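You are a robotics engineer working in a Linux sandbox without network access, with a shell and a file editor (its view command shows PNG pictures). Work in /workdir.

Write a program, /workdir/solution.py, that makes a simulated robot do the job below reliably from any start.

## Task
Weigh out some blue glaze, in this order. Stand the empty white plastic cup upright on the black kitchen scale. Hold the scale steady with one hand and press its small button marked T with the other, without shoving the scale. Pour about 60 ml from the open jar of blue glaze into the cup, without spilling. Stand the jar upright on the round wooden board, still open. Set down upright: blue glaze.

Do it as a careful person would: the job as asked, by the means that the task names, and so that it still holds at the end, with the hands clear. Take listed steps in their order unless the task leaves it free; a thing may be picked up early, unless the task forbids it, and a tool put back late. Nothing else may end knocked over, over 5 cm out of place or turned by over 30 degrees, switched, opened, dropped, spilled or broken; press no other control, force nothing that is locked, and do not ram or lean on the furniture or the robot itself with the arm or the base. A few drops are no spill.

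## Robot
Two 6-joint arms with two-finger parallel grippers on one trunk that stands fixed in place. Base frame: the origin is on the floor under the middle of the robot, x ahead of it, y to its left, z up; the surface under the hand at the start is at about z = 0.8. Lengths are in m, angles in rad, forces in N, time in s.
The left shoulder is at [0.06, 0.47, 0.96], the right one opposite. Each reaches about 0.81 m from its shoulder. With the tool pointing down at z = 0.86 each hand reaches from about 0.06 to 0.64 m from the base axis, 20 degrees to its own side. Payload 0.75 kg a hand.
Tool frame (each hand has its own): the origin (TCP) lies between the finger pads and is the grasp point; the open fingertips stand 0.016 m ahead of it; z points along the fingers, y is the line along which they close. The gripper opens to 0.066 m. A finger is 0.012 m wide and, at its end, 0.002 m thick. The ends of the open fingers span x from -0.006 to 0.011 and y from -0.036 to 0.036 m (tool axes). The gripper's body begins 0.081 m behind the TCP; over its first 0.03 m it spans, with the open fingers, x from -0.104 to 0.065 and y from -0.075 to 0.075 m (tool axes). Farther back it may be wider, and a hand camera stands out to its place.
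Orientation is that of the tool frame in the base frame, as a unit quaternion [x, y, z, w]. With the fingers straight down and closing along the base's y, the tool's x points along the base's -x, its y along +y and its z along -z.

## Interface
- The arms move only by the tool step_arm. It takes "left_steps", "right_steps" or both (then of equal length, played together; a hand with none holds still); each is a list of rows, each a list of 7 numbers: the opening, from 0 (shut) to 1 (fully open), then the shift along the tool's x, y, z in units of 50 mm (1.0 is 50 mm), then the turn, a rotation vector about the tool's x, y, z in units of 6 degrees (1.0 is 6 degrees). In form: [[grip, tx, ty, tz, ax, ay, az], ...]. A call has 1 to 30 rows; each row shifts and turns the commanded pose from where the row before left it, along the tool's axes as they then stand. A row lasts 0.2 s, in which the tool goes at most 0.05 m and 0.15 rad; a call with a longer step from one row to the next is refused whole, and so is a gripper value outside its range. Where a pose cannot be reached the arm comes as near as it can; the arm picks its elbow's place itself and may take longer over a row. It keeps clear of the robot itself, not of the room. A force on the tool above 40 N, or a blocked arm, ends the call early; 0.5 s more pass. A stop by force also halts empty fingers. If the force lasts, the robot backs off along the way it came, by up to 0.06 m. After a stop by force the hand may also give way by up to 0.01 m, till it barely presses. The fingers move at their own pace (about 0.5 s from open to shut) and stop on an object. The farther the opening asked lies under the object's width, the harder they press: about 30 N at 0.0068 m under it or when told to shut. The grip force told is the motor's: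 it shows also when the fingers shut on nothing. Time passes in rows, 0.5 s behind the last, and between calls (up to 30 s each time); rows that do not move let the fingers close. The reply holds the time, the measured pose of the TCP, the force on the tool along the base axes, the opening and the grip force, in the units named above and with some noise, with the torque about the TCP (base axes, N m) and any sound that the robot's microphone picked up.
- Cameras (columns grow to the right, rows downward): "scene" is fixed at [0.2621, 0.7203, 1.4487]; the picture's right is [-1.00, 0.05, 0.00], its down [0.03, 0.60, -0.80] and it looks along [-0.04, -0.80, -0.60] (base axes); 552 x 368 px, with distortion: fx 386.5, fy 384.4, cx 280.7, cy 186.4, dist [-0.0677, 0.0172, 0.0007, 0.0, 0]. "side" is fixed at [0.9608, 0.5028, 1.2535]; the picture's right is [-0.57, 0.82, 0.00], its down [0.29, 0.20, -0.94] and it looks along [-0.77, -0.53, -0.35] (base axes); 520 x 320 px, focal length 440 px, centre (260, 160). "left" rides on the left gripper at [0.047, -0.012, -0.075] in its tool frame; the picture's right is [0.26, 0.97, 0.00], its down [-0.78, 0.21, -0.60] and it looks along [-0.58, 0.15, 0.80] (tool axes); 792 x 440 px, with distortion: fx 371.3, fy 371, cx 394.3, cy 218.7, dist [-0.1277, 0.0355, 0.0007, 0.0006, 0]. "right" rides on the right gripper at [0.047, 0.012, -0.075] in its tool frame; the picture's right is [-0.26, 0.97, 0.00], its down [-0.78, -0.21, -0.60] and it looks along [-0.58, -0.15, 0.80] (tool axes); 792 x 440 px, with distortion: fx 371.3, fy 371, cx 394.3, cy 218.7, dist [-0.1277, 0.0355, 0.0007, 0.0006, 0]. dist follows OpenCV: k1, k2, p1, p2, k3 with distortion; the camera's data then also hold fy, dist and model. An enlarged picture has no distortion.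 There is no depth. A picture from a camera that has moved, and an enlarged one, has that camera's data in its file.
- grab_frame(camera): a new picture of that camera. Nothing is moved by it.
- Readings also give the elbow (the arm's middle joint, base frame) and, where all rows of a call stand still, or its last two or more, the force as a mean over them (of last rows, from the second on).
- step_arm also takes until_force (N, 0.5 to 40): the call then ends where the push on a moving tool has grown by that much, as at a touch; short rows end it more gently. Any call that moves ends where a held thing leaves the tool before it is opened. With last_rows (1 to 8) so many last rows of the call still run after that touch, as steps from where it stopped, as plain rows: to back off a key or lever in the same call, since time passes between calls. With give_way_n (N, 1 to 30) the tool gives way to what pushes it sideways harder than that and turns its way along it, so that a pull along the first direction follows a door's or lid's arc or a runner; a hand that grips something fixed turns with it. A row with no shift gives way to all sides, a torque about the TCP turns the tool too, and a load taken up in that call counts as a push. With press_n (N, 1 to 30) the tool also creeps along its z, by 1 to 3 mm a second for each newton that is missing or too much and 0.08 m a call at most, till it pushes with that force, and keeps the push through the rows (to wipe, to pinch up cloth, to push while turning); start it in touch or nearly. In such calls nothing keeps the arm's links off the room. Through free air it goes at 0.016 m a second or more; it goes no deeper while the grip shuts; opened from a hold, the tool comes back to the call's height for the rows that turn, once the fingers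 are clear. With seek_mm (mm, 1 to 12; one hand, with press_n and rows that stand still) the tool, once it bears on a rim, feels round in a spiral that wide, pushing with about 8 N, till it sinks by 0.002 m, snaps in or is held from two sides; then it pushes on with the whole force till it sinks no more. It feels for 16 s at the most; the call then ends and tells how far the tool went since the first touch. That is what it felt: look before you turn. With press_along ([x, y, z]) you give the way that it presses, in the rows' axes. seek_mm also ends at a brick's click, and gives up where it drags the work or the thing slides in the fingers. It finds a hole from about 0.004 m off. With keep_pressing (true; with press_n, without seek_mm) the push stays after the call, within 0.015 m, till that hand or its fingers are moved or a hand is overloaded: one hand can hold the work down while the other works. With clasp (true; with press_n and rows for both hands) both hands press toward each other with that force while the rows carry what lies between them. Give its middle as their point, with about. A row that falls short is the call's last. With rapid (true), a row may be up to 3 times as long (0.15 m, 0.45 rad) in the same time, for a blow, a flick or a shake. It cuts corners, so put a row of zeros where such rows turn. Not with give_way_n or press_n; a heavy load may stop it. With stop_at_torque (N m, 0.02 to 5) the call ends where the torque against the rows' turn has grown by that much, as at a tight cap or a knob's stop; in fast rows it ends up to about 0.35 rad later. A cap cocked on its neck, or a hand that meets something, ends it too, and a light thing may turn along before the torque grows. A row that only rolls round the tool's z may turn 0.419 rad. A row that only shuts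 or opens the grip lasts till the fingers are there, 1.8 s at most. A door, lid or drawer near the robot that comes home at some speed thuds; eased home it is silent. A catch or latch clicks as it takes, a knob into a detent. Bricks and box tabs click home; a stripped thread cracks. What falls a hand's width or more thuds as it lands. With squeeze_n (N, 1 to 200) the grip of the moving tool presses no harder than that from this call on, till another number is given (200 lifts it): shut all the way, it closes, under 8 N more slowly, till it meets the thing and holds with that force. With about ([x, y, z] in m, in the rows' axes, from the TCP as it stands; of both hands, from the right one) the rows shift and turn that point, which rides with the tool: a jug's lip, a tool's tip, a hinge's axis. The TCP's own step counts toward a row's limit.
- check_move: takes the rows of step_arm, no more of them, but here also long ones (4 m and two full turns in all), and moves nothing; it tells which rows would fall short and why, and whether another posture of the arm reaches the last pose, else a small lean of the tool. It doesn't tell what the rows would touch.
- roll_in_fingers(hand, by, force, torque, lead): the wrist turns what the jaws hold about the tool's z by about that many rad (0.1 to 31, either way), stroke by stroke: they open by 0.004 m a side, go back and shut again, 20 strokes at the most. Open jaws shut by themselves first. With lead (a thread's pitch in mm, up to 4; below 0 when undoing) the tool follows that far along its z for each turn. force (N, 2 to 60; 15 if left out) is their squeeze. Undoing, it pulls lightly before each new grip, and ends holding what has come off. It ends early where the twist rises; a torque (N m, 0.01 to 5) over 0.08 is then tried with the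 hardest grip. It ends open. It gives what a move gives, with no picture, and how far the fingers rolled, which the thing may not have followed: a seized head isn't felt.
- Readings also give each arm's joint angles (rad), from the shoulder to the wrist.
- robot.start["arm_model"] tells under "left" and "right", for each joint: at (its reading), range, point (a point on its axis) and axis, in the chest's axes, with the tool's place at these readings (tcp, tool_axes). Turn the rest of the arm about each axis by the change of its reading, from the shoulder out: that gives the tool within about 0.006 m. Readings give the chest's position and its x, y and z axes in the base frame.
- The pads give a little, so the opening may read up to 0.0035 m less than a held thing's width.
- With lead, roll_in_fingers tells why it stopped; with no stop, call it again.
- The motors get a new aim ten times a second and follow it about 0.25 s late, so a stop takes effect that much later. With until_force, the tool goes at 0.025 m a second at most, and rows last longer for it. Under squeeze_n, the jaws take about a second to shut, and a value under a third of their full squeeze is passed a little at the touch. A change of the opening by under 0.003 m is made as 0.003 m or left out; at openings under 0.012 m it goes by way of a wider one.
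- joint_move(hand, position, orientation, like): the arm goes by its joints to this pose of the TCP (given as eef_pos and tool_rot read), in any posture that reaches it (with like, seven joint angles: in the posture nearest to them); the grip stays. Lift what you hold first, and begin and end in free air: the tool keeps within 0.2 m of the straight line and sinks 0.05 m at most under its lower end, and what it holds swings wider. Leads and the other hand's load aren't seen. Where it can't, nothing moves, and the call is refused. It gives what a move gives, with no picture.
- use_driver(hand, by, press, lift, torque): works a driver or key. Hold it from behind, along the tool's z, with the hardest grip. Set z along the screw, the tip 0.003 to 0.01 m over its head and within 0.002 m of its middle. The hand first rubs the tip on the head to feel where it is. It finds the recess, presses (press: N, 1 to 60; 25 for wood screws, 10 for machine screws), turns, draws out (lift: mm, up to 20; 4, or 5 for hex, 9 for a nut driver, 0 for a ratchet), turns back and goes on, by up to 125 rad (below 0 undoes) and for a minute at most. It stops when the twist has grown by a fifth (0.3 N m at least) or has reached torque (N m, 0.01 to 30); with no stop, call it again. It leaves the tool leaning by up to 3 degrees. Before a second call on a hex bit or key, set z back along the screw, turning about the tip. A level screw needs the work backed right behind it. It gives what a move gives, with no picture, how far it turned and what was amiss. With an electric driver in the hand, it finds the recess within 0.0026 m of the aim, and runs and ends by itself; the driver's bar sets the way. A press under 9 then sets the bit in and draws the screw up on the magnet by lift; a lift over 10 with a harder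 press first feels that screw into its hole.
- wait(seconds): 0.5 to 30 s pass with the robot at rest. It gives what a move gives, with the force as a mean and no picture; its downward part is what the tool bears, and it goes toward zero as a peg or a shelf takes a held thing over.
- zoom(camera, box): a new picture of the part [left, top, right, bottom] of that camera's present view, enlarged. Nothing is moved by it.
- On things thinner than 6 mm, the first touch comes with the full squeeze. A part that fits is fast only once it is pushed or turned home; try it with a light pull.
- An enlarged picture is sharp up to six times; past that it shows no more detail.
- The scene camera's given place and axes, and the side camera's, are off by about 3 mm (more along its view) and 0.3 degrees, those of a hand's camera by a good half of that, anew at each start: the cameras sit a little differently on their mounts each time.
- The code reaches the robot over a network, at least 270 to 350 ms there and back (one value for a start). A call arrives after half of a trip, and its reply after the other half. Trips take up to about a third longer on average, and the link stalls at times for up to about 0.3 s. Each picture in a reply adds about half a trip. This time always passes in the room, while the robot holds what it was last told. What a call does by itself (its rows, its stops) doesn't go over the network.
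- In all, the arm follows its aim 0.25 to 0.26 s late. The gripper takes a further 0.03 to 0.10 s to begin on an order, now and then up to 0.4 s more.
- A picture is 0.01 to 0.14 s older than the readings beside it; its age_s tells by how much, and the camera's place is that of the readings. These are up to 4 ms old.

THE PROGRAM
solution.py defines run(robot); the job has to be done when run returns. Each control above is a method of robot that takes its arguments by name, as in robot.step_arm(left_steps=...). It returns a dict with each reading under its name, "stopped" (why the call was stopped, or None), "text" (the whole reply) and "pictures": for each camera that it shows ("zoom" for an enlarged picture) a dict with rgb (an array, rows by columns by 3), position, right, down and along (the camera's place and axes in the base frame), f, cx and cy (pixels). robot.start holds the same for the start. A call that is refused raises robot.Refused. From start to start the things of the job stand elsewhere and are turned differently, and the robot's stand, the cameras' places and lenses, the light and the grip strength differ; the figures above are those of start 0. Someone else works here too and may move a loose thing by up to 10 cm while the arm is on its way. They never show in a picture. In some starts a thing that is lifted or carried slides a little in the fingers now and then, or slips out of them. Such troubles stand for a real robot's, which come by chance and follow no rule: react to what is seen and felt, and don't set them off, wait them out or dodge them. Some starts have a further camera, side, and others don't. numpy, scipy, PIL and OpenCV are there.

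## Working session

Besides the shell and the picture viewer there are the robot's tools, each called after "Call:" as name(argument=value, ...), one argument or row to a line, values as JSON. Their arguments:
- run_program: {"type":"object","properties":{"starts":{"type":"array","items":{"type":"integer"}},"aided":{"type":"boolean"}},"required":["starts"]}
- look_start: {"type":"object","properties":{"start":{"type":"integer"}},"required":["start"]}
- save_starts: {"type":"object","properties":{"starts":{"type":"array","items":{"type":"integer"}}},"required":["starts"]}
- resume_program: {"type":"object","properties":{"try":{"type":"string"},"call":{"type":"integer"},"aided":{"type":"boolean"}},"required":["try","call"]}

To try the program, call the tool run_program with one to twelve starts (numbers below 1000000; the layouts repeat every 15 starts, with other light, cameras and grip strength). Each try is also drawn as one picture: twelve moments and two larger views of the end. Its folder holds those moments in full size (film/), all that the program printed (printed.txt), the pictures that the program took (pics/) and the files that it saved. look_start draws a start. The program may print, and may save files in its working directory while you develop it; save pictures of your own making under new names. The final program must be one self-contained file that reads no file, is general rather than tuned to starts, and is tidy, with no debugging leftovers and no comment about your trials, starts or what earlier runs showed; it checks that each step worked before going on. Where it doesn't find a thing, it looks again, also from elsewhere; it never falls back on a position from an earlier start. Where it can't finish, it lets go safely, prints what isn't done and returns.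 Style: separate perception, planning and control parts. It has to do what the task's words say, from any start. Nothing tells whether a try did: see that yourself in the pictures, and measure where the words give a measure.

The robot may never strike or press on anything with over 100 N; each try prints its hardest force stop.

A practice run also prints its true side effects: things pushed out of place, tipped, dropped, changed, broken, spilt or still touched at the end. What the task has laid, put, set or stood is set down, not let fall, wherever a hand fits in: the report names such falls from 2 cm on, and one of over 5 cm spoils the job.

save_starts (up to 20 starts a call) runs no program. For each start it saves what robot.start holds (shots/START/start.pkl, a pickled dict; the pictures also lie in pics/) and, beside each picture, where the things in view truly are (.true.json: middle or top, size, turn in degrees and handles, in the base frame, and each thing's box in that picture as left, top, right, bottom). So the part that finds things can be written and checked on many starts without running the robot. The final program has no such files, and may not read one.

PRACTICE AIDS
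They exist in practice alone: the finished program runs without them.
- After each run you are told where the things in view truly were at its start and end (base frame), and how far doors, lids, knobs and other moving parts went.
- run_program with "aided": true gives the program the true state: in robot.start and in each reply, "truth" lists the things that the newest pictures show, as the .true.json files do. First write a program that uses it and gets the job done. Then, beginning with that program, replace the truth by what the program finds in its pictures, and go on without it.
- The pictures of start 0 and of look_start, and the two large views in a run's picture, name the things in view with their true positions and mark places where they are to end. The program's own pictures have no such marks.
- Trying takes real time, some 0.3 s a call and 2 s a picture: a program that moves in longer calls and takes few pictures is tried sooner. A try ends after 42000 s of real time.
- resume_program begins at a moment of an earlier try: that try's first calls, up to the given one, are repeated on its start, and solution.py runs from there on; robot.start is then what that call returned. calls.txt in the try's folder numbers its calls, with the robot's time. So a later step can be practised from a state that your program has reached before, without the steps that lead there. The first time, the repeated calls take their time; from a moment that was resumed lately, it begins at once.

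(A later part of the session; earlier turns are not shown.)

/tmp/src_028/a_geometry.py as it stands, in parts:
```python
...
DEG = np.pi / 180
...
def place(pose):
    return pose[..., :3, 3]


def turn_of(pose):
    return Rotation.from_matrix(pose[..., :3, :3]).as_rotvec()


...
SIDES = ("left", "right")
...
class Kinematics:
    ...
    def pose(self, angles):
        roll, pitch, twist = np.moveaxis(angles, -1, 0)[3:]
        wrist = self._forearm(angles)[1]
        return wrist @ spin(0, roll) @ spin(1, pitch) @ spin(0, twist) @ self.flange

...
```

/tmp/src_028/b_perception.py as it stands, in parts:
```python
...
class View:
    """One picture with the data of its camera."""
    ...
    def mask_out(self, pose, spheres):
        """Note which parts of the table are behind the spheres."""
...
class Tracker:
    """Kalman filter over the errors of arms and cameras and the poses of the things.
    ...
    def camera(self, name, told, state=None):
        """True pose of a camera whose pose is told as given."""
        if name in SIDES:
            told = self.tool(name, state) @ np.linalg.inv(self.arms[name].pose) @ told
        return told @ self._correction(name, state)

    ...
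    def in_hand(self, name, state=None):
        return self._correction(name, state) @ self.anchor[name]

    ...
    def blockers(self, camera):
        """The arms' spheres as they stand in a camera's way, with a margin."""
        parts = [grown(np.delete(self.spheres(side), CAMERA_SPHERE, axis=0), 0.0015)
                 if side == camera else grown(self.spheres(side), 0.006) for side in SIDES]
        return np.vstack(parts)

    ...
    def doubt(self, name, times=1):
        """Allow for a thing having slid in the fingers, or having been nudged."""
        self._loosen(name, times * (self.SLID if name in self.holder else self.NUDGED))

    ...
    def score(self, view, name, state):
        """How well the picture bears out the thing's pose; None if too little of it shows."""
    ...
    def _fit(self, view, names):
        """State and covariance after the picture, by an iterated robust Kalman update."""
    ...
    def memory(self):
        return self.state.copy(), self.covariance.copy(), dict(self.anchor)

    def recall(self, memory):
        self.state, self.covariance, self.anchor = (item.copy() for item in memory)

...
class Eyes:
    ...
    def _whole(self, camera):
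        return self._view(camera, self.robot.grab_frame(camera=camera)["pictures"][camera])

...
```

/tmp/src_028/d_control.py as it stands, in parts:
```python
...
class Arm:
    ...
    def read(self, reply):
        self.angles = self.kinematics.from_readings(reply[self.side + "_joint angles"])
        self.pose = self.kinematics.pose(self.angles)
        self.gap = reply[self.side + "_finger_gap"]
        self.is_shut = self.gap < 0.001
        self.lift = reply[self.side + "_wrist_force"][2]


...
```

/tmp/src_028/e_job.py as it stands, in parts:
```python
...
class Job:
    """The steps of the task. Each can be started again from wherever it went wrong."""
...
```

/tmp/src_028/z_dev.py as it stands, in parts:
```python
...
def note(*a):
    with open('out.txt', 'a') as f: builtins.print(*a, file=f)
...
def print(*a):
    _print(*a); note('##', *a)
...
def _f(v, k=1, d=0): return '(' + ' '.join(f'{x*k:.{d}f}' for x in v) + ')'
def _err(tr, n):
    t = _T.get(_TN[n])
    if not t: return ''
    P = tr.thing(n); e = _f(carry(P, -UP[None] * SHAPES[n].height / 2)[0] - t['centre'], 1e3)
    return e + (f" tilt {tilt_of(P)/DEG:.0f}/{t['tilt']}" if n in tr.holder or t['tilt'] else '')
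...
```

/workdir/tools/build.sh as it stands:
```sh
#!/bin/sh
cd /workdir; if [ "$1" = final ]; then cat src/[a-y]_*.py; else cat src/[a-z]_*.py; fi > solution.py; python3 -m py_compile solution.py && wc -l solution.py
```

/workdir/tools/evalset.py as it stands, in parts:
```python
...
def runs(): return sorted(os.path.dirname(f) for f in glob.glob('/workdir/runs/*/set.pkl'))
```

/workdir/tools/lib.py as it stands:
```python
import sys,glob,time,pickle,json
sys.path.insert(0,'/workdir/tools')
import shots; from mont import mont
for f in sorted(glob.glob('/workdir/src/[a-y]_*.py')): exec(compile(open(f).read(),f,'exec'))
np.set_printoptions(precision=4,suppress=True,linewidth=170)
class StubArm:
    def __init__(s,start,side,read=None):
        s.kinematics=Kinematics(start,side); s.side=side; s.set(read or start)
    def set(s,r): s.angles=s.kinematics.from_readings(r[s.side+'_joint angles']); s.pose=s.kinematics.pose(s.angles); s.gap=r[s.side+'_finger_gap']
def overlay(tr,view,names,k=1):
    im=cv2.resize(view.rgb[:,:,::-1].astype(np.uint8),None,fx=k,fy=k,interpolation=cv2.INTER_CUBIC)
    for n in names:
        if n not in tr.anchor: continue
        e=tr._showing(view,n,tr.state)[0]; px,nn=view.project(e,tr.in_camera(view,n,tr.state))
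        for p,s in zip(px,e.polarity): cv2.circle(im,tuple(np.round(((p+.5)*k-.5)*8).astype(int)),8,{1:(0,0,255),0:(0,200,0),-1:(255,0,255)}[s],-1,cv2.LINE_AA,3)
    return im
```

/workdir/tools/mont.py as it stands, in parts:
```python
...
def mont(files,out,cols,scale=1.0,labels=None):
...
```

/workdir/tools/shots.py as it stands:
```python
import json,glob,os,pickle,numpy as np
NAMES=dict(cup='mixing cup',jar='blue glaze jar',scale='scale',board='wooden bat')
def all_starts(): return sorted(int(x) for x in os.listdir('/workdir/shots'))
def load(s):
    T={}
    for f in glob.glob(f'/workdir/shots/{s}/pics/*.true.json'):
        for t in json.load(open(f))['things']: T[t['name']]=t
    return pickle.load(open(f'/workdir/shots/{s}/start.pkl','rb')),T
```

View /workdir/view/a.png

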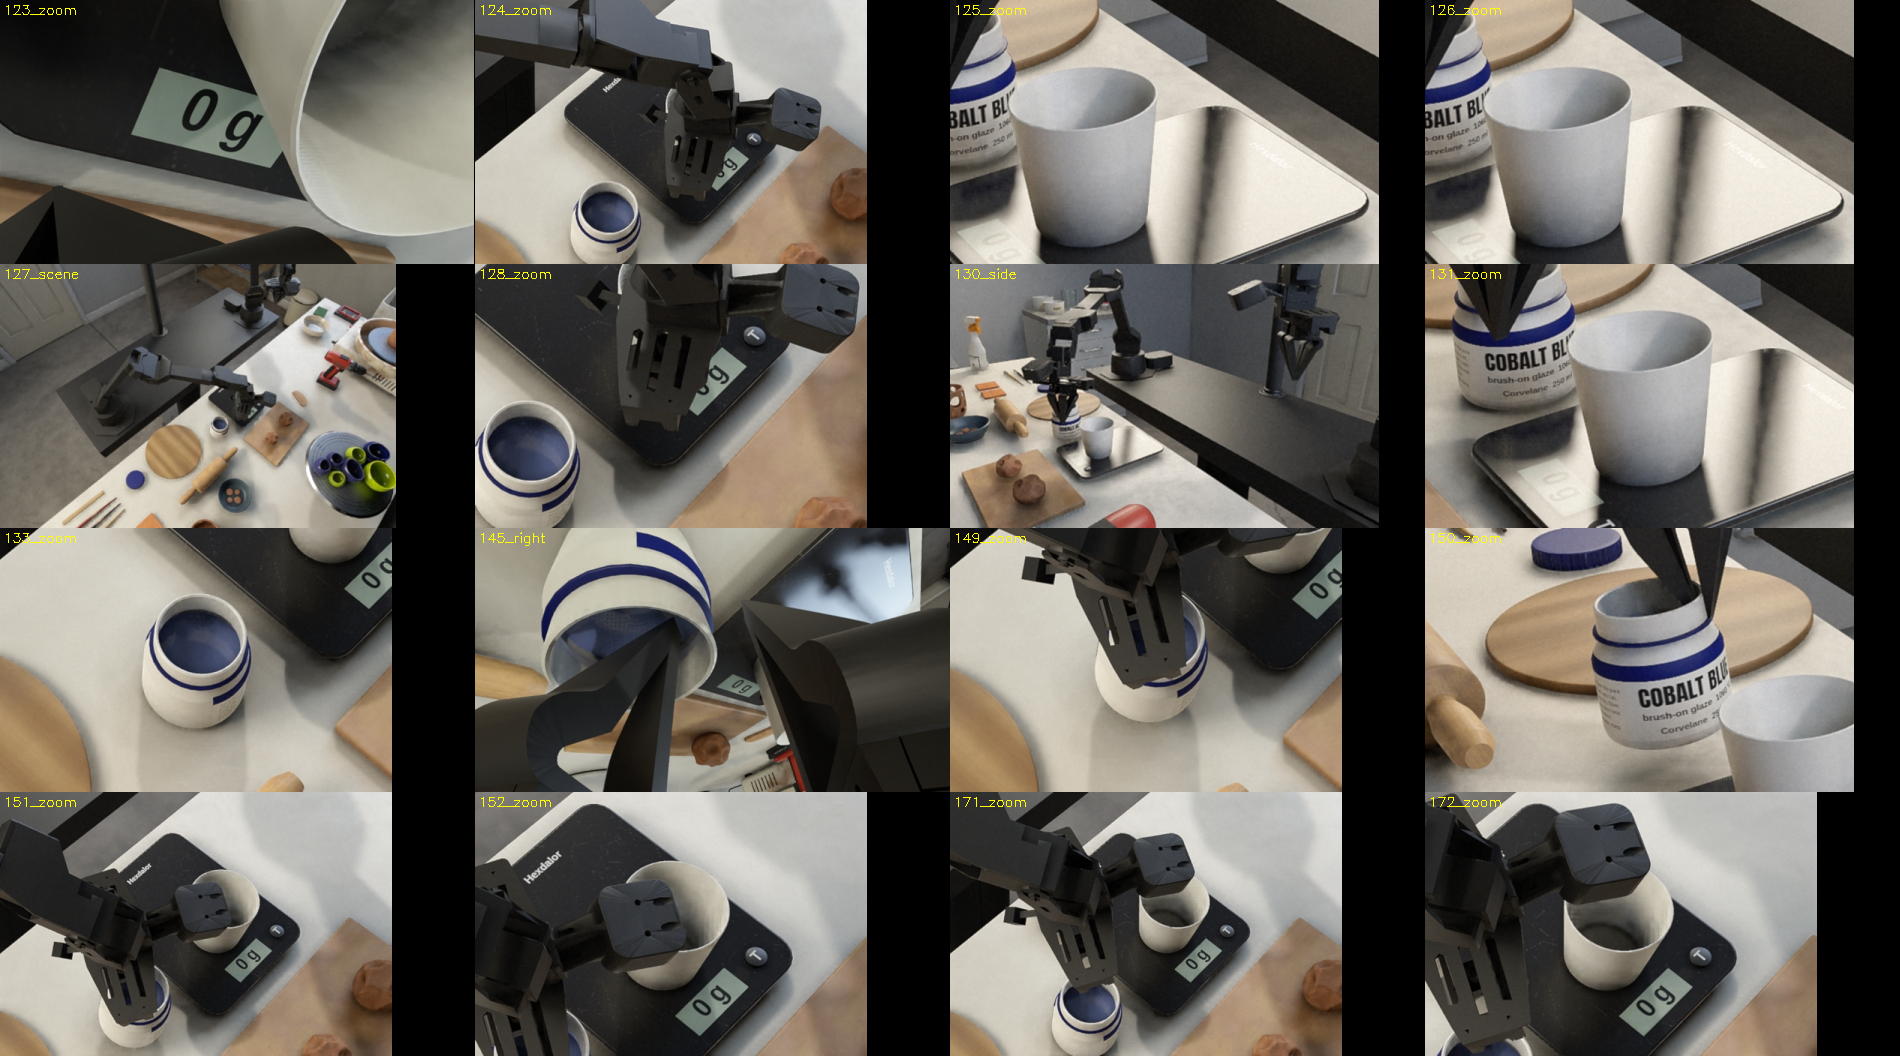

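```bash
cd /workdir; ls runs/*/log.pkl | tr '\n' ' '; cat tools/mkset.py tools/evalset.py; sed -n '/def overlay/,$p' tools/lib.py; grep -n "" runs/026_start1509/out.txt | sed -n '/grasp (.jar/,$p' | cut -c1-190 | head -120
```

```text
runs/003_start2/log.pkl runs/003_start9/log.pkl runs/004_start2/log.pkl runs/004_start8/log.pkl runs/004_start9/log.pkl runs/005_start2/log.pkl runs/006_start2/log.pkl runs/007_start2/log.pkl runs/008_start2/log.pkl runs/009_start2/log.pkl runs/011_start2/log.pkl runs/012_start2/log.pkl runs/013_start2/log.pkl runs/014_start2/log.pkl runs/017_start2/log.pkl runs/018_start0/log.pkl runs/018_start1/log.pkl runs/018_start3/log.pkl runs/018_start4/log.pkl runs/018_start5/log.pkl runs/019_start4/log.pkl runs/020_start4/log.pkl runs/021_start10/log.pkl runs/021_start6/log.pkl runs/021_start7/log.pkl runs/021_start8/log.pkl runs/021_start9/log.pkl runs/022_start11/log.pkl runs/022_start12/log.pkl runs/022_start13/log.pkl runs/022_start14/log.pkl runs/022_start17/log.pkl runs/022_start21/log.pkl runs/023_start23/log.pkl runs/023_start24/log.pkl runs/023_start29/log.pkl runs/023_start31/log.pkl runs/023_start34/log.pkl runs/023_start36/log.pkl runs/025_start123459/log.pkl runs/025_start2710/log.pkl runs/025_start61730/log.pkl runs/026_start123459/log.pkl runs/026_start1509/log.pkl runs/026_start2300/log.pkl runs/026_start3401/log.pkl runs/026_start4502/log.pkl runs/026_start5603/log.pkl runs/026_start6704/log.pkl runs/026_start7805/log.pkl runs/027_start1510/log.pkl runs/027_start1513/log.pkl runs/027_start1524/log.pkl """mkset.py RUN: replay a run with its own solution.py and keep the tracker's prior at each observe"""
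import os,sys,glob,pickle,copy
os.environ['OMP_NUM_THREADS']=os.environ['OPENBLAS_NUM_THREADS']='1'
d=glob.glob(f'/workdir/runs/{sys.argv[1]}*')[0]
src=open('/workdir/tools/replay.py').read().split("if __name__")[0].replace("sorted(glob.glob('/workdir/src/[a-z]_*.py'))","[d+'/solution.py']").replace("os.chdir('/tmp')","os.makedirs('/tmp/w'+name,exist_ok=True); os.chdir('/tmp/w'+name)")
exec(src); cv2.setNumThreads(1); out=[]; f=Tracker.observe
def g(tr,view,names,*a):
    rec=dict(n=SPY.n,camera=view.camera,names=list(names),search=bool(a),memory=tr.memory(),holder=dict(tr.holder),last=dict(tr.last_looked),arms={h:(x.angles,x.gap) for h,x in tr.arms.items()},truth=copy.deepcopy(_T))
    r=f(tr,view,names,*a); rec['ok']=list(r); out.append(rec); return r
Tracker.observe=g
replay(sys.argv[1]); pickle.dump(out,open(d+'/set.pkl','wb')); _print(d,len(out),SPY.n)
import os; os.environ['OMP_NUM_THREADS']=os.environ['OPENBLAS_NUM_THREADS']='1'
exec(open('/workdir/tools/lib.py').read()); cv2.setNumThreads(1)
from multiprocessing import Pool
def cases(d,name,held=False):
    D=pickle.load(open(d+'/log.pkl','rb')); S=pickle.load(open(d+'/set.pkl','rb')); arms={h:StubArm(D['start'],h) for h in SIDES}
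    tr=Tracker(arms,[c for c in D['start']['pictures'] if c not in SIDES]); seen=[]
    for r in S:
        if name not in r['names'] or r['search'] or (name in r['holder'])!=held: continue
        key=(r['camera'],np.r_[r['arms']['left'][0],r['arms']['right'][0]]); pic=list(D['log'][r['n']-1][2]['pictures'].values())[0]
        key=(r['camera']+str('dist' in pic),key[1])
        if any(k==key[0] and np.abs(q-key[1]).max()<.25 for k,q in seen): continue
        for h in SIDES: arms[h].angles,arms[h].gap=r['arms'][h]; arms[h].pose=arms[h].kinematics.pose(arms[h].angles)
        tr.recall(r['memory']); tr.holder=dict(r['holder']); tr.last_looked=dict(r['last'])
        t=r['truth'].get(shots.NAMES[name])
        if t is None or np.linalg.norm(carry(tr.thing(name),-UP[None]*SHAPES[name].height/2)[0]-t['centre'])>.015: continue
        seen.append(key); v=View(r['camera'],dict(pic,rgb=cv2.imdecode(pic['rgb'],1))); tr._let_time_pass([name]); v.mask_out(tr.camera(v.camera,v.pose),tr.blockers(v.camera))
        yield tr,v,r
def fitscore(tr,v,name):
    s0=tr.score(v,name,tr.state)
    if s0 is None: return np.nan
    return max(s0,tr.score(v,name,tr._fit(v,[name])[0]) or 0)
def runs(): return sorted(os.path.dirname(f) for f in glob.glob('/workdir/runs/*/set.pkl'))
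def overlay(tr,view,names,k=1):
    im=cv2.resize(view.rgb[:,:,::-1].astype(np.uint8),None,fx=k,fy=k,interpolation=cv2.INTER_CUBIC)
    for n in names:
        if n not in tr.anchor: continue
        e=tr._showing(view,n,tr.state)[0]; px,nn=view.project(e,tr.in_camera(view,n,tr.state))
        for p,s in zip(px,e.polarity): cv2.circle(im,tuple(np.round(((p+.5)*k-.5)*8).astype(int)),8,{1:(0,0,255),0:(0,200,0),-1:(255,0,255)}[s],-1,cv2.LINE_AA,3)
    return im
136:[115 t=233.9] grasp ('jar', 'board', True) right grip (120 124 -32) cpu 1.2
137:[116 t=238.2] grip right 0.03 -> 0.0299
138:[117 t=241.8] move right (262 -151 952) lean 22 err (-0 2 3) q (69 2 111 -23 60 48)
139:[118 t=241.8] observe right scale 0.84(-0 -0 -1) board 0.89(3 -3 0) jar 0.62(0 -3 0)
140:[121 t=247.0] reach right (260 -150 918) lean 22 err (0.1 0.0 0.2) F -7.4 other 1.7 gap 0.0299
141:[122 t=247.0] observe right board 0.89(3 -3 0) jar 0.68(0 -2 0)
142:[125 t=252.2] reach right (260 -150 882) lean 22 err (-1.2 1.5 -0.5) F -2.3 other 1.3 gap 0.0299
143:[126 t=252.2] observe right board 0.89(2 -2 0) jar 0.48(0 -2 0)
144:[127 t=256.3] grip right 0 -> 0.0039
145:[128 t=257.9] grip right 0 -> 0.0034
146:[129 t=260.1] reach right (259 -148 913) lean 21 err (0.6 -0.6 -2.7) F -11.2 other 0.5 gap 0.0034
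147:[130 t=260.1] observe sceneZ jar 0.62(-4 -3 -4) tilt 3/3
148:[131 t=260.1] observe sceneZ scale 0.77(-1 -1 -1)
149:[132 t=260.1] observe sceneZ cup 0.85(-2 -0 -0)
150:[132 t=260.1] pour az 150
151:[132 t=260.1] viewpoint 
152:[133 t=267.3] move left (358 255 1025) lean 39 err (-2 -1 -2) q (-21 10 92 -27 94 68)
153:[133 t=267.3] grip left 0.066 -> 0.0658
154:[134 t=267.3] observe leftZ scale 0.63(-1 -1 -1)
155:[134 t=267.3] grams left 0
156:[135 t=267.3] observe left scale 0.57(-1 -1 -1) board 0.89(2 -2 0) cup 0.69(-2 0 -0) jar 0.63(-1 -2 -0) tilt 3/3
157:[136 t=276.4] move right (400 22 1001) lean 19 err (-2 0 -4) q (58 42 41 -7 80 -3)
158:[137 t=276.4] observe left scale 0.50(-2 -2 -1) board 0.76(1 -2 0) cup 0.85(-2 0 -0) jar 0.57(-2 0 1) tilt 1/2
159:[138 t=276.4] observe left scale 0.50(-2 -2 -1) board 0.80(1 -2 0) cup 0.87(-2 0 0) jar 0.59(-2 1 1) tilt 1/2
160:[139 t=282.3] tip_jar 24.0 -> 23.9 lip (-5 2 90)
161:[140 t=282.3] observe left scale 0.56(-2 -2 -1) board 0.82(1 -2 0) cup 0.77(-2 0 0) jar 0.61(-2 0 0) tilt 24/24
162:[141 t=282.3] observe left scale 0.54(-2 -2 -1) board 0.81(1 -2 0) cup 0.80(-2 0 0) jar 0.61(-2 0 0) tilt 24/24
163:[142 t=286.3] tip_jar 26.9 -> 26.9 lip (-5 4 91)
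164:[143 t=286.3] observe leftZ scale 0.61(-2 -2 -1)
165:[143 t=286.3] grams left 0
166:[144 t=286.3] observe left scale 0.54(-2 -2 -1) board 0.81(1 -2 0) cup 0.77(-2 0 0) jar 0.66(-2 1 0) tilt 27/27
167:[145 t=289.7] tip_jar 29.9 -> 29.7 lip (-6 3 91)
168:[146 t=289.7] observe leftZ scale 0.60(-2 -2 -1)
169:[146 t=289.7] grams left 0
170:[147 t=289.7] observe left scale 0.53(-2 -2 -1) board 0.81(1 -2 0) cup 0.76(-2 1 0) jar 0.65(-2 1 0) tilt 30/30
171:[148 t=293.2] tip_jar 32.7 -> 33.1 lip (-7 3 83)
172:[149 t=293.2] observe leftZ scale 0.56(-2 -2 -1)
173:[149 t=293.2] grams left 0
174:[150 t=293.2] observe left scale 0.56(-2 -2 -1) board 0.81(1 -2 0) cup 0.77(-3 1 0) jar 0.69(-2 1 0) tilt 33/33
175:[151 t=296.6] tip_jar 36.0 -> 35.9 lip (-5 2 88)
176:[152 t=296.6] observe leftZ scale 0.55(-2 -2 -1)
177:[152 t=296.6] grams left 0
178:[153 t=296.6] observe left scale 0.56(-2 -2 -1) board 0.81(1 -2 0) cup 0.77(-3 1 0) jar 0.70(-2 2 0) tilt 36/36
179:[154 t=300.0] tip_jar 38.9 -> 39.1 lip (-4 2 81)
180:[155 t=300.0] observe leftZ scale 0.53(-2 -2 -1)
181:[155 t=300.0] grams left 0
182:[156 t=300.0] observe left scale 0.56(-2 -2 -1) board 0.82(1 -2 0) cup 0.78(-3 1 0) jar 0.71(-2 1 1) tilt 39/39
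183:[157 t=303.4] tip_jar 42.1 -> 41.9 lip (-6 3 77)
184:[158 t=303.4] observe leftZ scale 0.54(-2 -2 -1)
185:[158 t=303.4] grams left 0
186:[159 t=303.4] observe left scale 0.56(-2 -2 -1) board 0.81(1 -1 0) cup 0.80(-3 1 0) jar 0.68(-2 1 1) tilt 42/42
187:[160 t=307.0] tip_jar 44.9 -> 44.8 lip (-5 4 70)
188:[161 t=307.0] observe leftZ scale 0.53(-2 -2 -1)
189:[161 t=307.0] grams left 0
190:[162 t=307.0] observe left scale 0.56(-2 -2 -1) board 0.81(1 -1 0) cup 0.81(-3 1 1) jar 0.68(-1 2 1) tilt 45/45
191:[163 t=310.4] tip_jar 47.9 -> 47.9 lip (-5 3 62)
192:[164 t=310.4] observe leftZ scale 0.53(-2 -2 -1)
193:[164 t=310.4] grams left 0
194:[165 t=310.4] observe left scale 0.57(-2 -2 -1) board 0.81(1 -1 0) cup 0.81(-3 1 1) jar 0.72(-1 1 1) tilt 48/48
195:[166 t=313.8] tip_jar 51.0 -> 51.1 lip (-5 3 59)
196:[167 t=313.8] observe leftZ scale 0.54(-2 -2 -1)
197:[167 t=313.8] grams left 0
198:[168 t=313.8] observe left scale 0.58(-2 -2 -1) board 0.81(1 -1 0) cup 0.82(-3 1 1) jar 0.74(-1 1 0) tilt 51/51
199:[169 t=317.3] tip_jar 54.0 -> 53.9 lip (-4 4 55)
200:[170 t=317.3] observe leftZ scale 0.56(-2 -2 -1)
201:[170 t=317.3] grams left 5
202:[171 t=317.3] observe left scale 0.58(-2 -2 -1) board 0.81(1 -1 0) cup 0.81(-3 1 1) jar 0.74(-2 0 -0) tilt 54/54
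203:[172 t=320.5] tip_jar 57.3 -> 57.5 lip (-6 2 50)
204:[174 t=322.4] observe leftZ scale 0.56(-2 -2 -1)
205:[174 t=322.4] grams left 30
206:[175 t=322.4] observe left scale 0.58(-2 -2 -1) board 0.81(1 -1 0) cup 0.79(-3 1 1) jar 0.69(-2 2 1) tilt 58/58
207:[176 t=325.7] tip_jar 61.1 -> 61.1 lip (-5 3 46)
208:[178 t=327.6] observe leftZ scale 0.57(-2 -2 -1)
209:[178 t=327.6] grams left 48
210:[179 t=327.6] observe left scale 0.58(-2 -2 -1) board 0.81(1 -1 0) cup 0.79(-3 1 1) jar 0.71(-1 1 1) tilt 61/61
211:[180 t=330.8] tip_jar 62.8 -> 62.9 lip (-5 4 43)
212:[182 t=332.6] observe leftZ scale 0.57(-2 -2 -1)
213:[182 t=332.6] grams left 58
214:[183 t=340.2] tip_jar 0.0 -> 0.8 lip (-5 3 105)
215:[184 t=340.2] observe leftZ scale 0.57(-2 -2 -1)
216:[184 t=340.2] grams left None
217:[184 t=340.2] grams scene None
218:[184 t=340.2] grams side None
219:[184 t=340.2] viewpoint 
220:[185 t=346.6] move left (184 212 1047) lean 28 err (0 1 2) q (-80 -29 124 28 62 42)
221:[185 t=346.6] grip left 0.066 -> 0.0658
222:[186 t=346.6] observe leftZ scale 0.91(-1 -3 -1)
223:[186 t=346.6] grams left 58
224:[186 t=346.6] pour =========== (3.1 -0.3 -0.0 -7.3 1.4 1.4) (0.1 -0.4 0.4 -0.6 0.5 -1.3) cpu 23.2
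225:[187 t=353.0] move left (240 360 1080) lean 0 err (1 -2 0) q (-34 -28 113 6 93 2)
226:[188 t=353.0] observe sceneZ board 0.75(3 -3 0)
227:[190 t=365.0] move right (312 -336 919) lean 19 err (1 -0 1) q (41 -5 126 -20 63 80)
228:[191 t=365.0] observe sceneZ jar 0.68(0 -3 -2) tilt 1/1
229:[192 t=365.0] observe right 
230:[193 t=365.0] observe sceneZ board 0.68(3 -2 0)
231:[194 t=369.0] reach right (310 -335 903) lean 20 err (0.2 0.0 -0.0) F 5.3 other -1.6 gap 0.0031
232:[195 t=370.3] reach right (310 -335 898) lean 20 err (0.3 1.0 0.3) F 5.6 other -0.3 gap 0.0031
233:[196 t=371.4] reach right (311 -334 896) lean 20 err (-0.9 0.1 0.1) F 4.4 other -0.9 gap 0.0031
234:[197 t=372.5] reach right (310 -334 893) lean 20 err (0.3 -0.0 -0.4) F 5.5 other -2.1 gap 0.0031
235:[198 t=373.6] reach right (310 -334 890) lean 20 err (0.1 0.2 -0.2) F 5.7 other -1.0 gap 0.0031
236:[199 t=374.9] reach right (310 -334 888) lean 20 err (0.7 0.6 1.1) F 9.0 other -1.2 gap 0.0031
237:[200 t=375.9] reach right (311 -333 886) lean 20 err (0.7 -0.5 2.1) F 15.1 other -1.2 gap 0.0031
238:[200 t=375.9] touch right True off (1.4 1.3 -2.5)
239:[201 t=375.9] observe right 
240:[202 t=375.9] observe sceneZ board 0.72(3 -2 0)
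241:[203 t=379.4] grip right 0.01 -> 0.0101
242:[204 t=380.7] grip right 0.023 -> 0.0231
243:[205 t=383.8] reach right (312 -334 959) lean 20 err (-0.1 1.9 1.7) F -8.6 other -0.3 gap 0.0231
244:[206 t=383.8] observe right board 0.85(2 -2 0) jar 0.76(0 -1 1)
245:[207 t=383.8] observe sceneZ board 0.74(2 -2 0)
246:[208 t=383.8] observe sceneZ jar 0.80(1 -2 0)
247:[208 t=383.8] place_jar =========== (3.2 -0.3 0.2 -7.2 1.5 1.5) (0.2 -0.3 0.2 -1.0 0.4 -1.1) cpu 2.3
248:[209 t=390.3] move right (240 -360 1080) lean 0 err (-2 -1 2) q (31 -28 113 1 95 -2)
249:[210 t=390.3] observe sceneZ scale 0.78(-2 0 -1)
250:[211 t=390.3] observe sceneZ cup 0.83(-2 -0 1)
251:[211 t=390.3] place_cup =========== (3.2 -0.3 0.2 -7.2 1.5 1.5) (0.2 -0.3 0.3 -0.8 0.5 -1.1)
252:[212 t=390.3] observe sceneZ board 0.74(2 -2 0)
253:[213 t=390.3] observe sceneZ jar 0.78(1 -2 0)
254:[213 t=390.3] place_jar =========== (3.2 -0.3 0.2 -7.2 1.5 1.5) (0.2 -0.3 0.3 -0.8 0.5 -1.1)
255:## Done: the scale shows 58 g of glaze.
```

```bash
cd /workdir; sed -n '1,/def overlay/p' tools/lib.py; ls runs/*/set.pkl | wc -l
for r in 026_start123459 026_start1509 026_start2300 026_start3401 026_start4502 026_start5603 026_start6704 026_start7805; do echo $r; done | xargs -P2 -n1 python3 tools/mkset.py
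```

```text
import sys,glob,time,pickle,json
sys.path.insert(0,'/workdir/tools')
import shots; from mont import mont
for f in sorted(glob.glob('/workdir/src/[a-y]_*.py')): exec(compile(open(f).read(),f,'exec'))
np.set_printoptions(precision=4,suppress=True,linewidth=170)
class StubArm:
    def __init__(s,start,side,read=None):
        s.kinematics=Kinematics(start,side); s.side=side; s.set(read or start)
    def set(s,r): s.angles=s.kinematics.from_readings(r[s.side+'_joint angles']); s.pose=s.kinematics.pose(s.angles); s.gap=r[s.side+'_finger_gap']
def overlay(tr,view,names,k=1):
22
Done: the scale shows 58 g of glaze.
/workdir/runs/026_start1509 96 213
Setback: the right arm fell short (stopped in row 6 (right hand): the held thing left the tool; the commanded pose is now the measured one).
Done: the scale shows 60 g of glaze.
/workdir/runs/026_start123459 96 209
Done: the scale shows 59 g of glaze.
/workdir/runs/026_start3401 91 202
Done: the scale shows 60 g of glaze.
/workdir/runs/026_start2300 87 195
Done: the scale shows 59 g of glaze.
/workdir/runs/026_start4502 91 207
Done: the scale shows 60 g of glaze.
/workdir/runs/026_start5603 89 194
Done: the scale shows 61 g of glaze.
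/workdir/runs/026_start6704 92 204
Done: the scale shows 58 g of glaze.
/workdir/runs/026_start7805 89 198
```

```bash
cd /workdir; cat > /tmp/t40.py <<'EOF'
exec(open('/workdir/tools/evalset.py').read())
def own(d,name):
    """own-camera pictures while holding `name`, with the tracker's state before"""
    D=pickle.load(open(d+'/log.pkl','rb')); S=pickle.load(open(d+'/set.pkl','rb')); arms={h:StubArm(D['start'],h) for h in SIDES}
    tr=Tracker(arms,[c for c in D['start']['pictures'] if c not in SIDES])
    for r in S:
        if r['holder'].get(name)!=r['camera']: continue
        pic=list(D['log'][r['n']-1][2]['pictures'].values())[0]
        if 'dist' not in pic: continue
        for h in SIDES: arms[h].angles,arms[h].gap=r['arms'][h]; arms[h].pose=arms[h].kinematics.pose(arms[h].angles)
        tr.recall(r['memory']); tr.holder=dict(r['holder']); tr.last_looked=dict(r['last'])
        v=View(r['camera'],dict(pic,rgb=cv2.imdecode(pic['rgb'],1))); v.mask_out(tr.camera(v.camera,v.pose),tr.blockers(v.camera))
        yield tr,v,r
if __name__=='__main__':
    ims=[];tags=[]
    for d in runs():
        if '026' not in d: continue
        for name in sys.argv[1:]:
            for tr,v,r in own(d,name):
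                s0=tr.score(v,name,tr.state); a=tr.in_hand(name); im0=overlay(tr,v,[name])
                tr.doubt(name,3); tr.state,tr.covariance=tr._fit(v,[name]); s1=tr.score(v,name,tr.state); D=np.linalg.inv(a)@tr.in_hand(name)
                print(d[-14:],name,r['n'],s0 and round(s0,2),s1 and round(s1,2),np.round(place(D)*1e3,1),np.round(turn_of(D)/DEG,1))
                ims+=[im0,overlay(tr,v,[name])]; tags+=[d[-8:],'fit']; break
    mont(ims[:12],'/workdir/view/a.png',4,0.6,tags[:12])
EOF
python3 /tmp/t40.py jar
```

```text
26_start123459 jar 190 0.36 0.61 [ 0.8 -4.1 -4.8] [-0.7  0.6 -0. ]
/026_start1509 jar 192 0.25 0.55 [ 0.2  1.1 -2.1] [-0.   0.4  0.3]
/026_start2300 jar 176 0.2 0.69 [-0.4  0.8 -3.5] [-0.4  0.3  0.3]
/026_start3401 jar 184 0.32 0.65 [-0.3 -0.4 -2.8] [-2.   0.6  0.6]
/026_start4502 jar 184 0.44 0.53 [ 0.6  2.3 -2.5] [ 3.4  0.4 -0.4]
/026_start5603 jar 174 0.27 0.72 [ 0.8 -3.6  0.5] [ 4.6 -0.3 -0.9]
/026_start6704 jar 184 0.5 0.74 [0.9 0.8 0.5] [-4.   0.3  0.5]
/026_start7805 jar 179 0.02 0.61 [-0.2  3.2 -2.3] [ 3.  -0.  -0.5]
```

View /workdir/view/a.png

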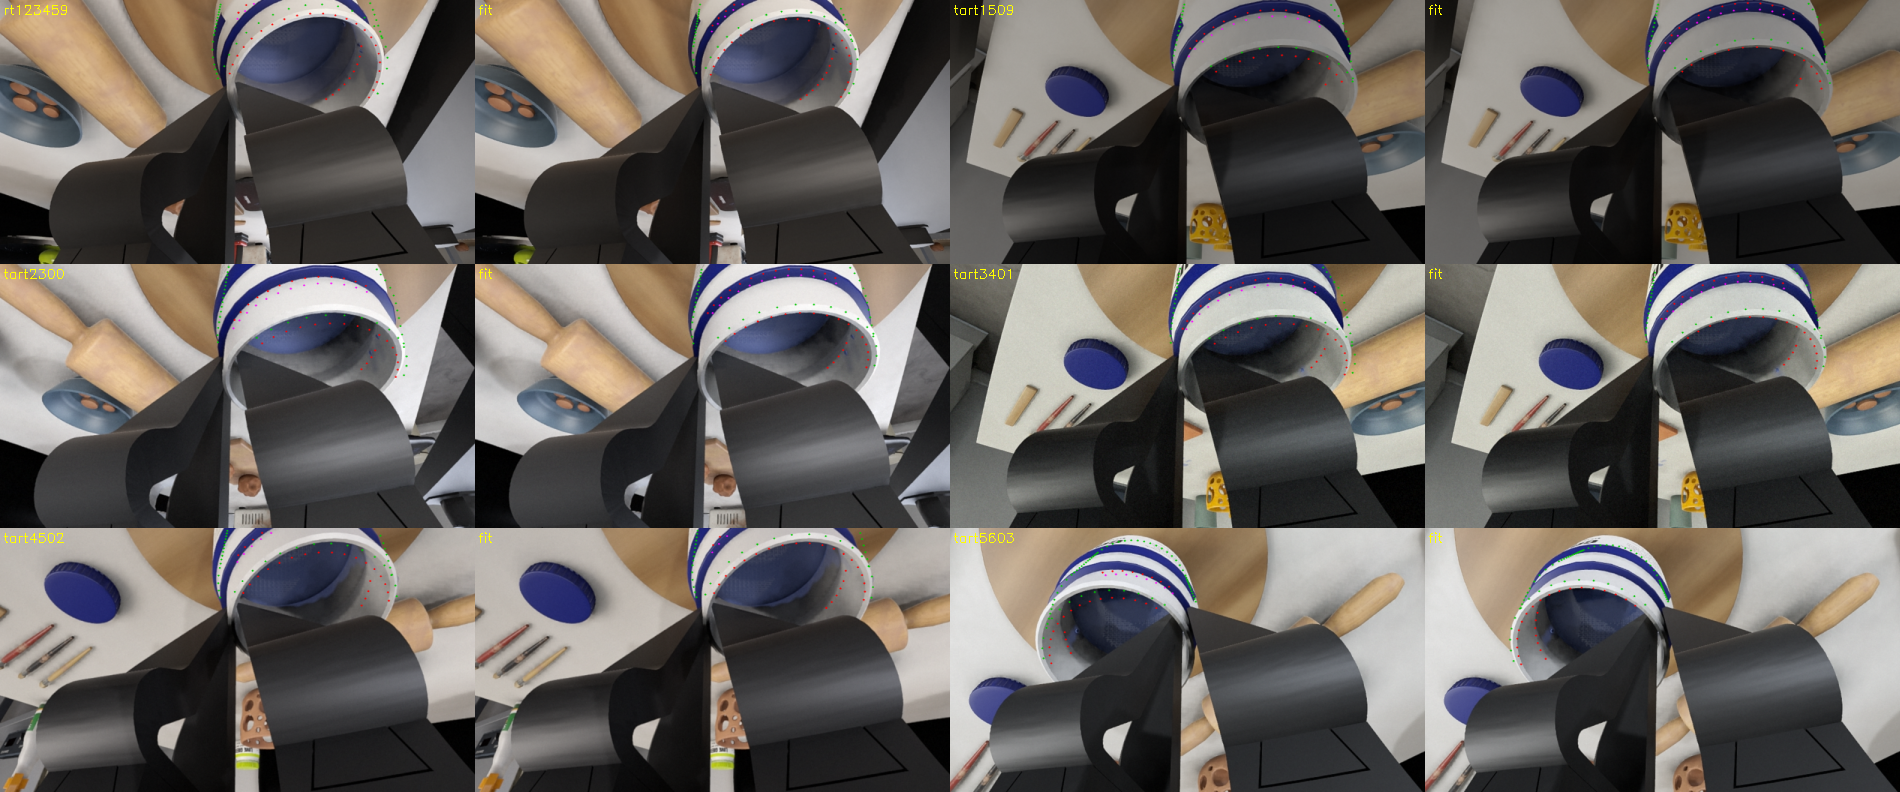

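```bash
cd /workdir; cat /tmp/t30.py; echo ------; cat /tmp/t32.py; python3 /tmp/t40.py cup
```

```text
exec(open('/workdir/tools/evalset.py').read())
def work(d):
    rng=np.random.default_rng(1); out=[]
    for name in SHAPES:
        for tr,v,r in cases(d,name):
            if v.camera in SIDES and rng.random()<.5: continue
            mem=tr.memory(); P=tr.thing(name); s=fitscore(tr,v,name)
            kind=v.camera if v.camera not in SIDES else 'hand'+('' if v.distortion.any() else 'Z')
            out.append((name,kind,0,0,s,0,d,r['n']))
            eye=place(tr.camera(v.camera,v.pose)); az=np.arctan2(*(place(P)-eye)[1::-1])
            for k in range(3):
                tr.recall(mem); dist=rng.uniform(.012,.07); a=az+np.pi*rng.integers(2)+rng.normal()*.25
                tr.anchor[name]=frame(dist*heading(a))@tr.anchor[name]; tr.doubt(name,5 if name in ('scale','board') else 8)
                s0=tr.score(v,name,tr.state)
                if s0 is None: continue
                st=tr._fit(v,[name])[0]; s=max(s0,tr.score(v,name,st) or 0)
                out.append((name,kind,1,dist,s,np.linalg.norm(place(tr.thing(name,st)-P)),d,r['n']))
            tr.recall(mem)
    return out
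if __name__=='__main__':
    with Pool(2) as p: R=sum(p.map(work,runs()[-12:]),[])
    pickle.dump(R,open('/tmp/t30.pkl','wb'))
    for name in SHAPES:
        for kind in ('scene','side','hand','handZ'):
            t=np.array([x[4] for x in R if x[:3]==(name,kind,0)]); t=t[~np.isnan(t)]
            f=np.array([x[4] for x in R if x[:3]==(name,kind,1) and x[5]>.008])
            if len(t) and len(f): print(name,kind,len(t),'true',np.percentile(t,[0,5,15,50]).round(2),len(f),'false',np.percentile(f,[50,85,95,100]).round(2),'pass',(f>Tracker.CONVINCING[name]).mean().round(2))
------
exec(open('/workdir/tools/evalset.py').read())
def work(d):
    rng=np.random.default_rng(1); out=[]
    for name in VESSELS:
        D=pickle.load(open(d+'/log.pkl','rb')); S=pickle.load(open(d+'/set.pkl','rb')); arms={h:StubArm(D['start'],h) for h in SIDES}
        tr=Tracker(arms,[c for c in D['start']['pictures'] if c not in SIDES])
        for r in S:
            if name not in r['names'] or r['search'] or name in r['holder'] or r['camera'] not in SIDES or r['holder']: continue
            for h in SIDES: arms[h].angles,arms[h].gap=r['arms'][h]; arms[h].pose=arms[h].kinematics.pose(arms[h].angles)
            tr.recall(r['memory']); tr.holder=dict(r['holder']); tr.last_looked=dict(r['last'])
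            if abs(arms[r['camera']].gap-.03)>.004 or np.linalg.norm(place(tr.tool(r['camera'])-tr.thing(name)))>.1: continue
            t=r['truth'].get(shots.NAMES[name])
            if t is None or np.linalg.norm(carry(tr.thing(name),-UP[None]*SHAPES[name].height/2)[0]-t['centre'])>.015: continue
            pic=list(D['log'][r['n']-1][2]['pictures'].values())[0]
            v=View(r['camera'],dict(pic,rgb=cv2.imdecode(pic['rgb'],1))); tr._let_time_pass([name]); v.mask_out(tr.camera(v.camera,v.pose),tr.blockers(v.camera))
            mem=tr.memory(); st=tr._fit(v,[name])[0]; P=tr.in_camera(v,name,st); s=fitscore(tr,v,name); hgt=tr.tool(v.camera)[2,3]-tr.thing(name)[2,3]
            out.append((name,0,0,s,0,hgt,d,r['n']))
            for k in range(6):
                tr.recall(mem); dist=rng.uniform(.008,.06); a=rng.uniform(0,7)
                tr.anchor[name]=frame(dist*heading(a))@tr.anchor[name]; tr.doubt(name,5*(k%2))
                s0=tr.score(v,name,tr.state)
                if s0 is None: continue
                st=tr._fit(v,[name])[0]; s=max(s0,tr.score(v,name,st) or 0)
                out.append((name,1,dist,s,np.linalg.norm(place(tr.in_camera(v,name,st)-P)),hgt,d,r['n']))
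    return out
if __name__=='__main__':
    with Pool(2) as p: R=sum(p.map(work,runs()[5:]),[])
    pickle.dump(R,open('/tmp/t32.pkl','wb'))
    for name in VESSELS:
        for lo,hi in ((.05,1),(.02,.05),(-1,.02)):
            t=np.array([x[3] for x in R if x[:2]==(name,0) and lo<x[5]<hi]); t=t[~np.isnan(t)]
            f=np.array([x[3] for x in R if x[:2]==(name,1) and x[4]>.008 and lo<x[5]<hi])
            print(name,lo,len(t),'true',np.percentile(t,[0,5,15,50]).round(2),len(f),'false',np.percentile(f,[50,85,95,100]).round(2),'pass',(f>.36).mean().round(2),(f>.48).mean().round(2))
/026_start5603 cup 53 0.57 0.71 [-0.5 -1.1 -0.9] [-0.9  0.1 -0.3]
```

View /workdir/view/a.png

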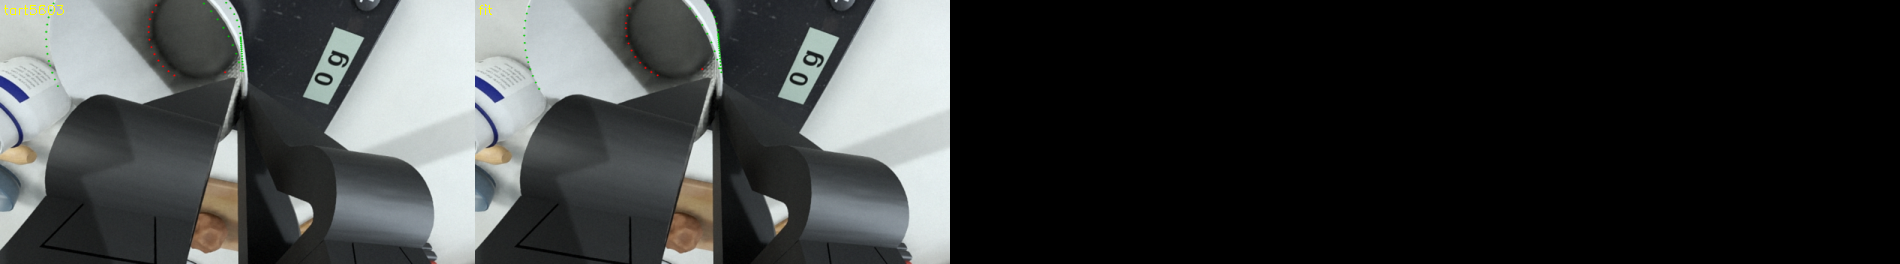

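```bash
cd /workdir; cp /tmp/z_dev_plain.py src/z_dev.py; cat >> src/z_dev.py <<'EOF'

_hold = Job.check_hold
def _hold2(s, name):
    tr = s.tracker; side = tr.holder[name]
    if name == 'jar' or COLLECT_CUP:
        view = s.eyes._whole(side); mem = tr.memory(); a = tr.in_hand(name); e0 = _err(tr, name)
        _SET.append(dict(n=SPY.n, camera=side, name=name, memory=mem, holder=dict(tr.holder), last=dict(tr.last_looked), arms={h: (x.angles, x.gap) for h, x in tr.arms.items()}, truth=dict(_T)))
        tr.doubt(name, 6); tr.state, tr.covariance = tr._fit(view, [name]); D = np.linalg.inv(a) @ tr.in_hand(name)
        note(f'[{SPY.n}] OWN {name} score {tr.score(view, name, tr.state) or 0:.2f} shift {_f(place(D),1e3,1)} turn {_f(turn_of(D),1/DEG,1)} before {e0} own {_err(tr, name)} gap {s.arms[side].gap}')
        tr.recall(mem); pickle.dump(_SET, open('own.pkl', 'wb'))
    _hold(s, name)
_SET = []; COLLECT_CUP = False
Job.check_hold = _hold2
EOF
tools/build.sh
```

```text
1791 solution.py
```

Call:
run_program(
  starts=[90019,45016],
  aided=true,
)

```text
start 90019: the program ran to its end; ended at 376 s after 216 calls; force stops 0; side effects: none; picture: runs/032_start90019/film.png
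truly, at the start (base frame, m): mixing cup middle [0.301, 0.17, 0.838], turned 102.0 degrees; scale pan top [0.323, -0.028, 0.818], turned 90.0 degrees; scale middle [0.341, -0.028, 0.809], turned 90.0 degrees; scale tare button middle [0.427, 0.028, 0.819], slid to -0.0 (shut 0.0, open 0.002); blue glaze jar middle [0.257, -0.173, 0.841], turned -6.0 degrees; wooden bat middle [0.325, -0.36, 0.804], turned -90.0 degrees; large ball of soft clay middle [0.55, 0.06, 0.834]; rolling pin middle [0.485, -0.34, 0.828], turned -90.0 degrees; wooden rib middle [0.53, 0.222, 0.803], turned -20.0 degrees; small ball of soft clay middle [0.56, -0.055, 0.831]; clay board middle [0.555, 0.0, 0.806], turned -88.0 degrees; cut-out clay disc middle [0.58, -0.33, 0.809], turned -90.0 degrees; cut-out clay disc middle [0.6, -0.31, 0.809], turned -90.0 degrees; scrap dish middle [0.6, -0.33, 0.818], turned -90.0 degrees
truly, at the end (base frame, m): mixing cup middle [0.325, -0.031, 0.856], turned 61.0 degrees; scale pan top [0.323, -0.028, 0.818], turned 91.0 degrees; scale middle [0.341, -0.028, 0.809], turned 91.0 degrees; scale tare button middle [0.427, 0.028, 0.819], slid to -0.0 (shut 0.0, open 0.002); blue glaze jar middle [0.322, -0.356, 0.849], turned -43.0 degrees; wooden bat middle [0.325, -0.36, 0.804], turned -90.0 degrees; blue glaze jar lid middle [0.3, -0.56, 0.807], turned -90.0 degrees; rolling pin middle [0.485, -0.34, 0.828], turned -90.0 degrees; cordless drill middle [0.558, 0.399, 0.893], turned 10.0 degrees; drill trigger middle [0.587, 0.404, 0.915], slid to -0.0 (shut 0.0, open 0.008); drill clutch ring middle [0.613, 0.408, 0.958], turned to 320.4 degrees (shut 0.0, open 320.0); wheel speed dial middle [0.47, 0.622, 0.854], turned to 0.0 degrees (shut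 0.0, open 240.0); water bowl middle [0.32, 0.68, 0.831], turned -90.0 degrees; wooden rib middle [0.53, 0.222, 0.803], turned -20.0 degrees; drill chuck with its bit middle [0.65, 0.415, 0.958], turned to 0.0 degrees (shut 0.0, open 90.0); cut-out clay disc middle [0.58, -0.33, 0.809], turned -90.0 degrees
truly, parts that move: scale tare button slides from 0 (shut) to 2 (open) mm: -0 at the start, -0 to 1.2 on the way, -0 at the end; drill trigger slides from 0 (shut) to 8 (open) mm: -0 at the start, -0 to -0 on the way, -0 at the end; drill clutch ring turns from 0 (shut) to 320 (open) degrees: 320.4 at the start, 320.4 to 320.4 on the way, 320.4 at the end; drill chuck with its bit turns from 0 (shut) to 90 (open) degrees: 0 at the start, 0 to 0 on the way, 0 at the end; wheel speed dial turns from 0 (shut) to 240 (open) degrees: 0 at the start, 0 to 0 on the way, 0 at the end; drill direction selector slides from -4 (shut) to 4 (open) mm: 4 at the start, 4 to 4 on the way, 4 at the end
Done: the scale shows 58 g of glaze.

start 45016: the program ran to its end; ended at 497 s after 288 calls; force stops 0; side effects: none; picture: runs/032_start45016/film.png
truly, at the start (base frame, m): mixing cup middle [0.306, 0.221, 0.838], turned -114.0 degrees; scale pan top [0.333, -0.006, 0.818], turned 87.0 degrees; scale middle [0.351, -0.007, 0.809], turned 87.0 degrees; scale tare button middle [0.44, 0.043, 0.819], slid to -0.0 (shut 0.0, open 0.002); blue glaze jar middle [0.408, -0.151, 0.841], turned 179.0 degrees; wooden bat middle [0.375, -0.326, 0.804], turned 89.0 degrees; wooden rib middle [0.58, 0.222, 0.803], turned -20.0 degrees; large ball of soft clay middle [0.6, 0.06, 0.834]; drill direction selector middle [0.618, 0.404, 0.932], slid to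 0.004 (shut -0.004, open 0.004); small ball of soft clay middle [0.61, -0.055, 0.831]; rolling pin middle [0.535, -0.34, 0.828], turned -90.0 degrees; cordless drill middle [0.608, 0.399, 0.893], turned 10.0 degrees; clay board middle [0.605, 0.0, 0.806], turned -88.0 degrees; drill clutch ring middle [0.663, 0.408, 0.958], turned to 320.4 degrees (shut 0.0, open 320.0)
truly, at the end (base frame, m): mixing cup middle [0.334, -0.01, 0.856], turned -165.0 degrees; scale pan top [0.333, -0.006, 0.818], turned 87.0 degrees; scale middle [0.351, -0.007, 0.809], turned 87.0 degrees; scale tare button middle [0.44, 0.043, 0.819], slid to -0.0 (shut 0.0, open 0.002); blue glaze jar middle [0.369, -0.332, 0.849], turned 121.0 degrees; wooden bat middle [0.375, -0.326, 0.804], turned 89.0 degrees; blue glaze jar lid middle [0.35, -0.56, 0.807], turned -90.0 degrees; rolling pin middle [0.535, -0.34, 0.828], turned -90.0 degrees; cordless drill middle [0.608, 0.399, 0.893], turned 10.0 degrees; water bowl middle [0.37, 0.68, 0.831], turned -90.0 degrees
truly, parts that move: scale tare button slides from 0 (shut) to 2 (open) mm: -0 at the start, -0 to 1.1 on the way, -0 at the end; drill direction selector slides from -4 (shut) to 4 (open) mm: 4 at the start, 4 to 4 on the way, 4 at the end; drill clutch ring turns from 0 (shut) to 320 (open) degrees: 320.4 at the start, 320.4 to 320.4 on the way, 320.4 at the end; drill trigger slides from 0 (shut) to 8 (open) mm: -0 at the start, -0 to -0 on the way, -0 at the end; wheel speed dial turns from 0 (shut) to 240 (open) degrees: 0 at the start, 0 to 0 on the way, 0 at the end
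Setback: the cup is not in the fingers.
Setback: the cup is not in the fingers.
Setback: the cup is not in the fingers.
Done: the scale shows 60 g of glaze.
```

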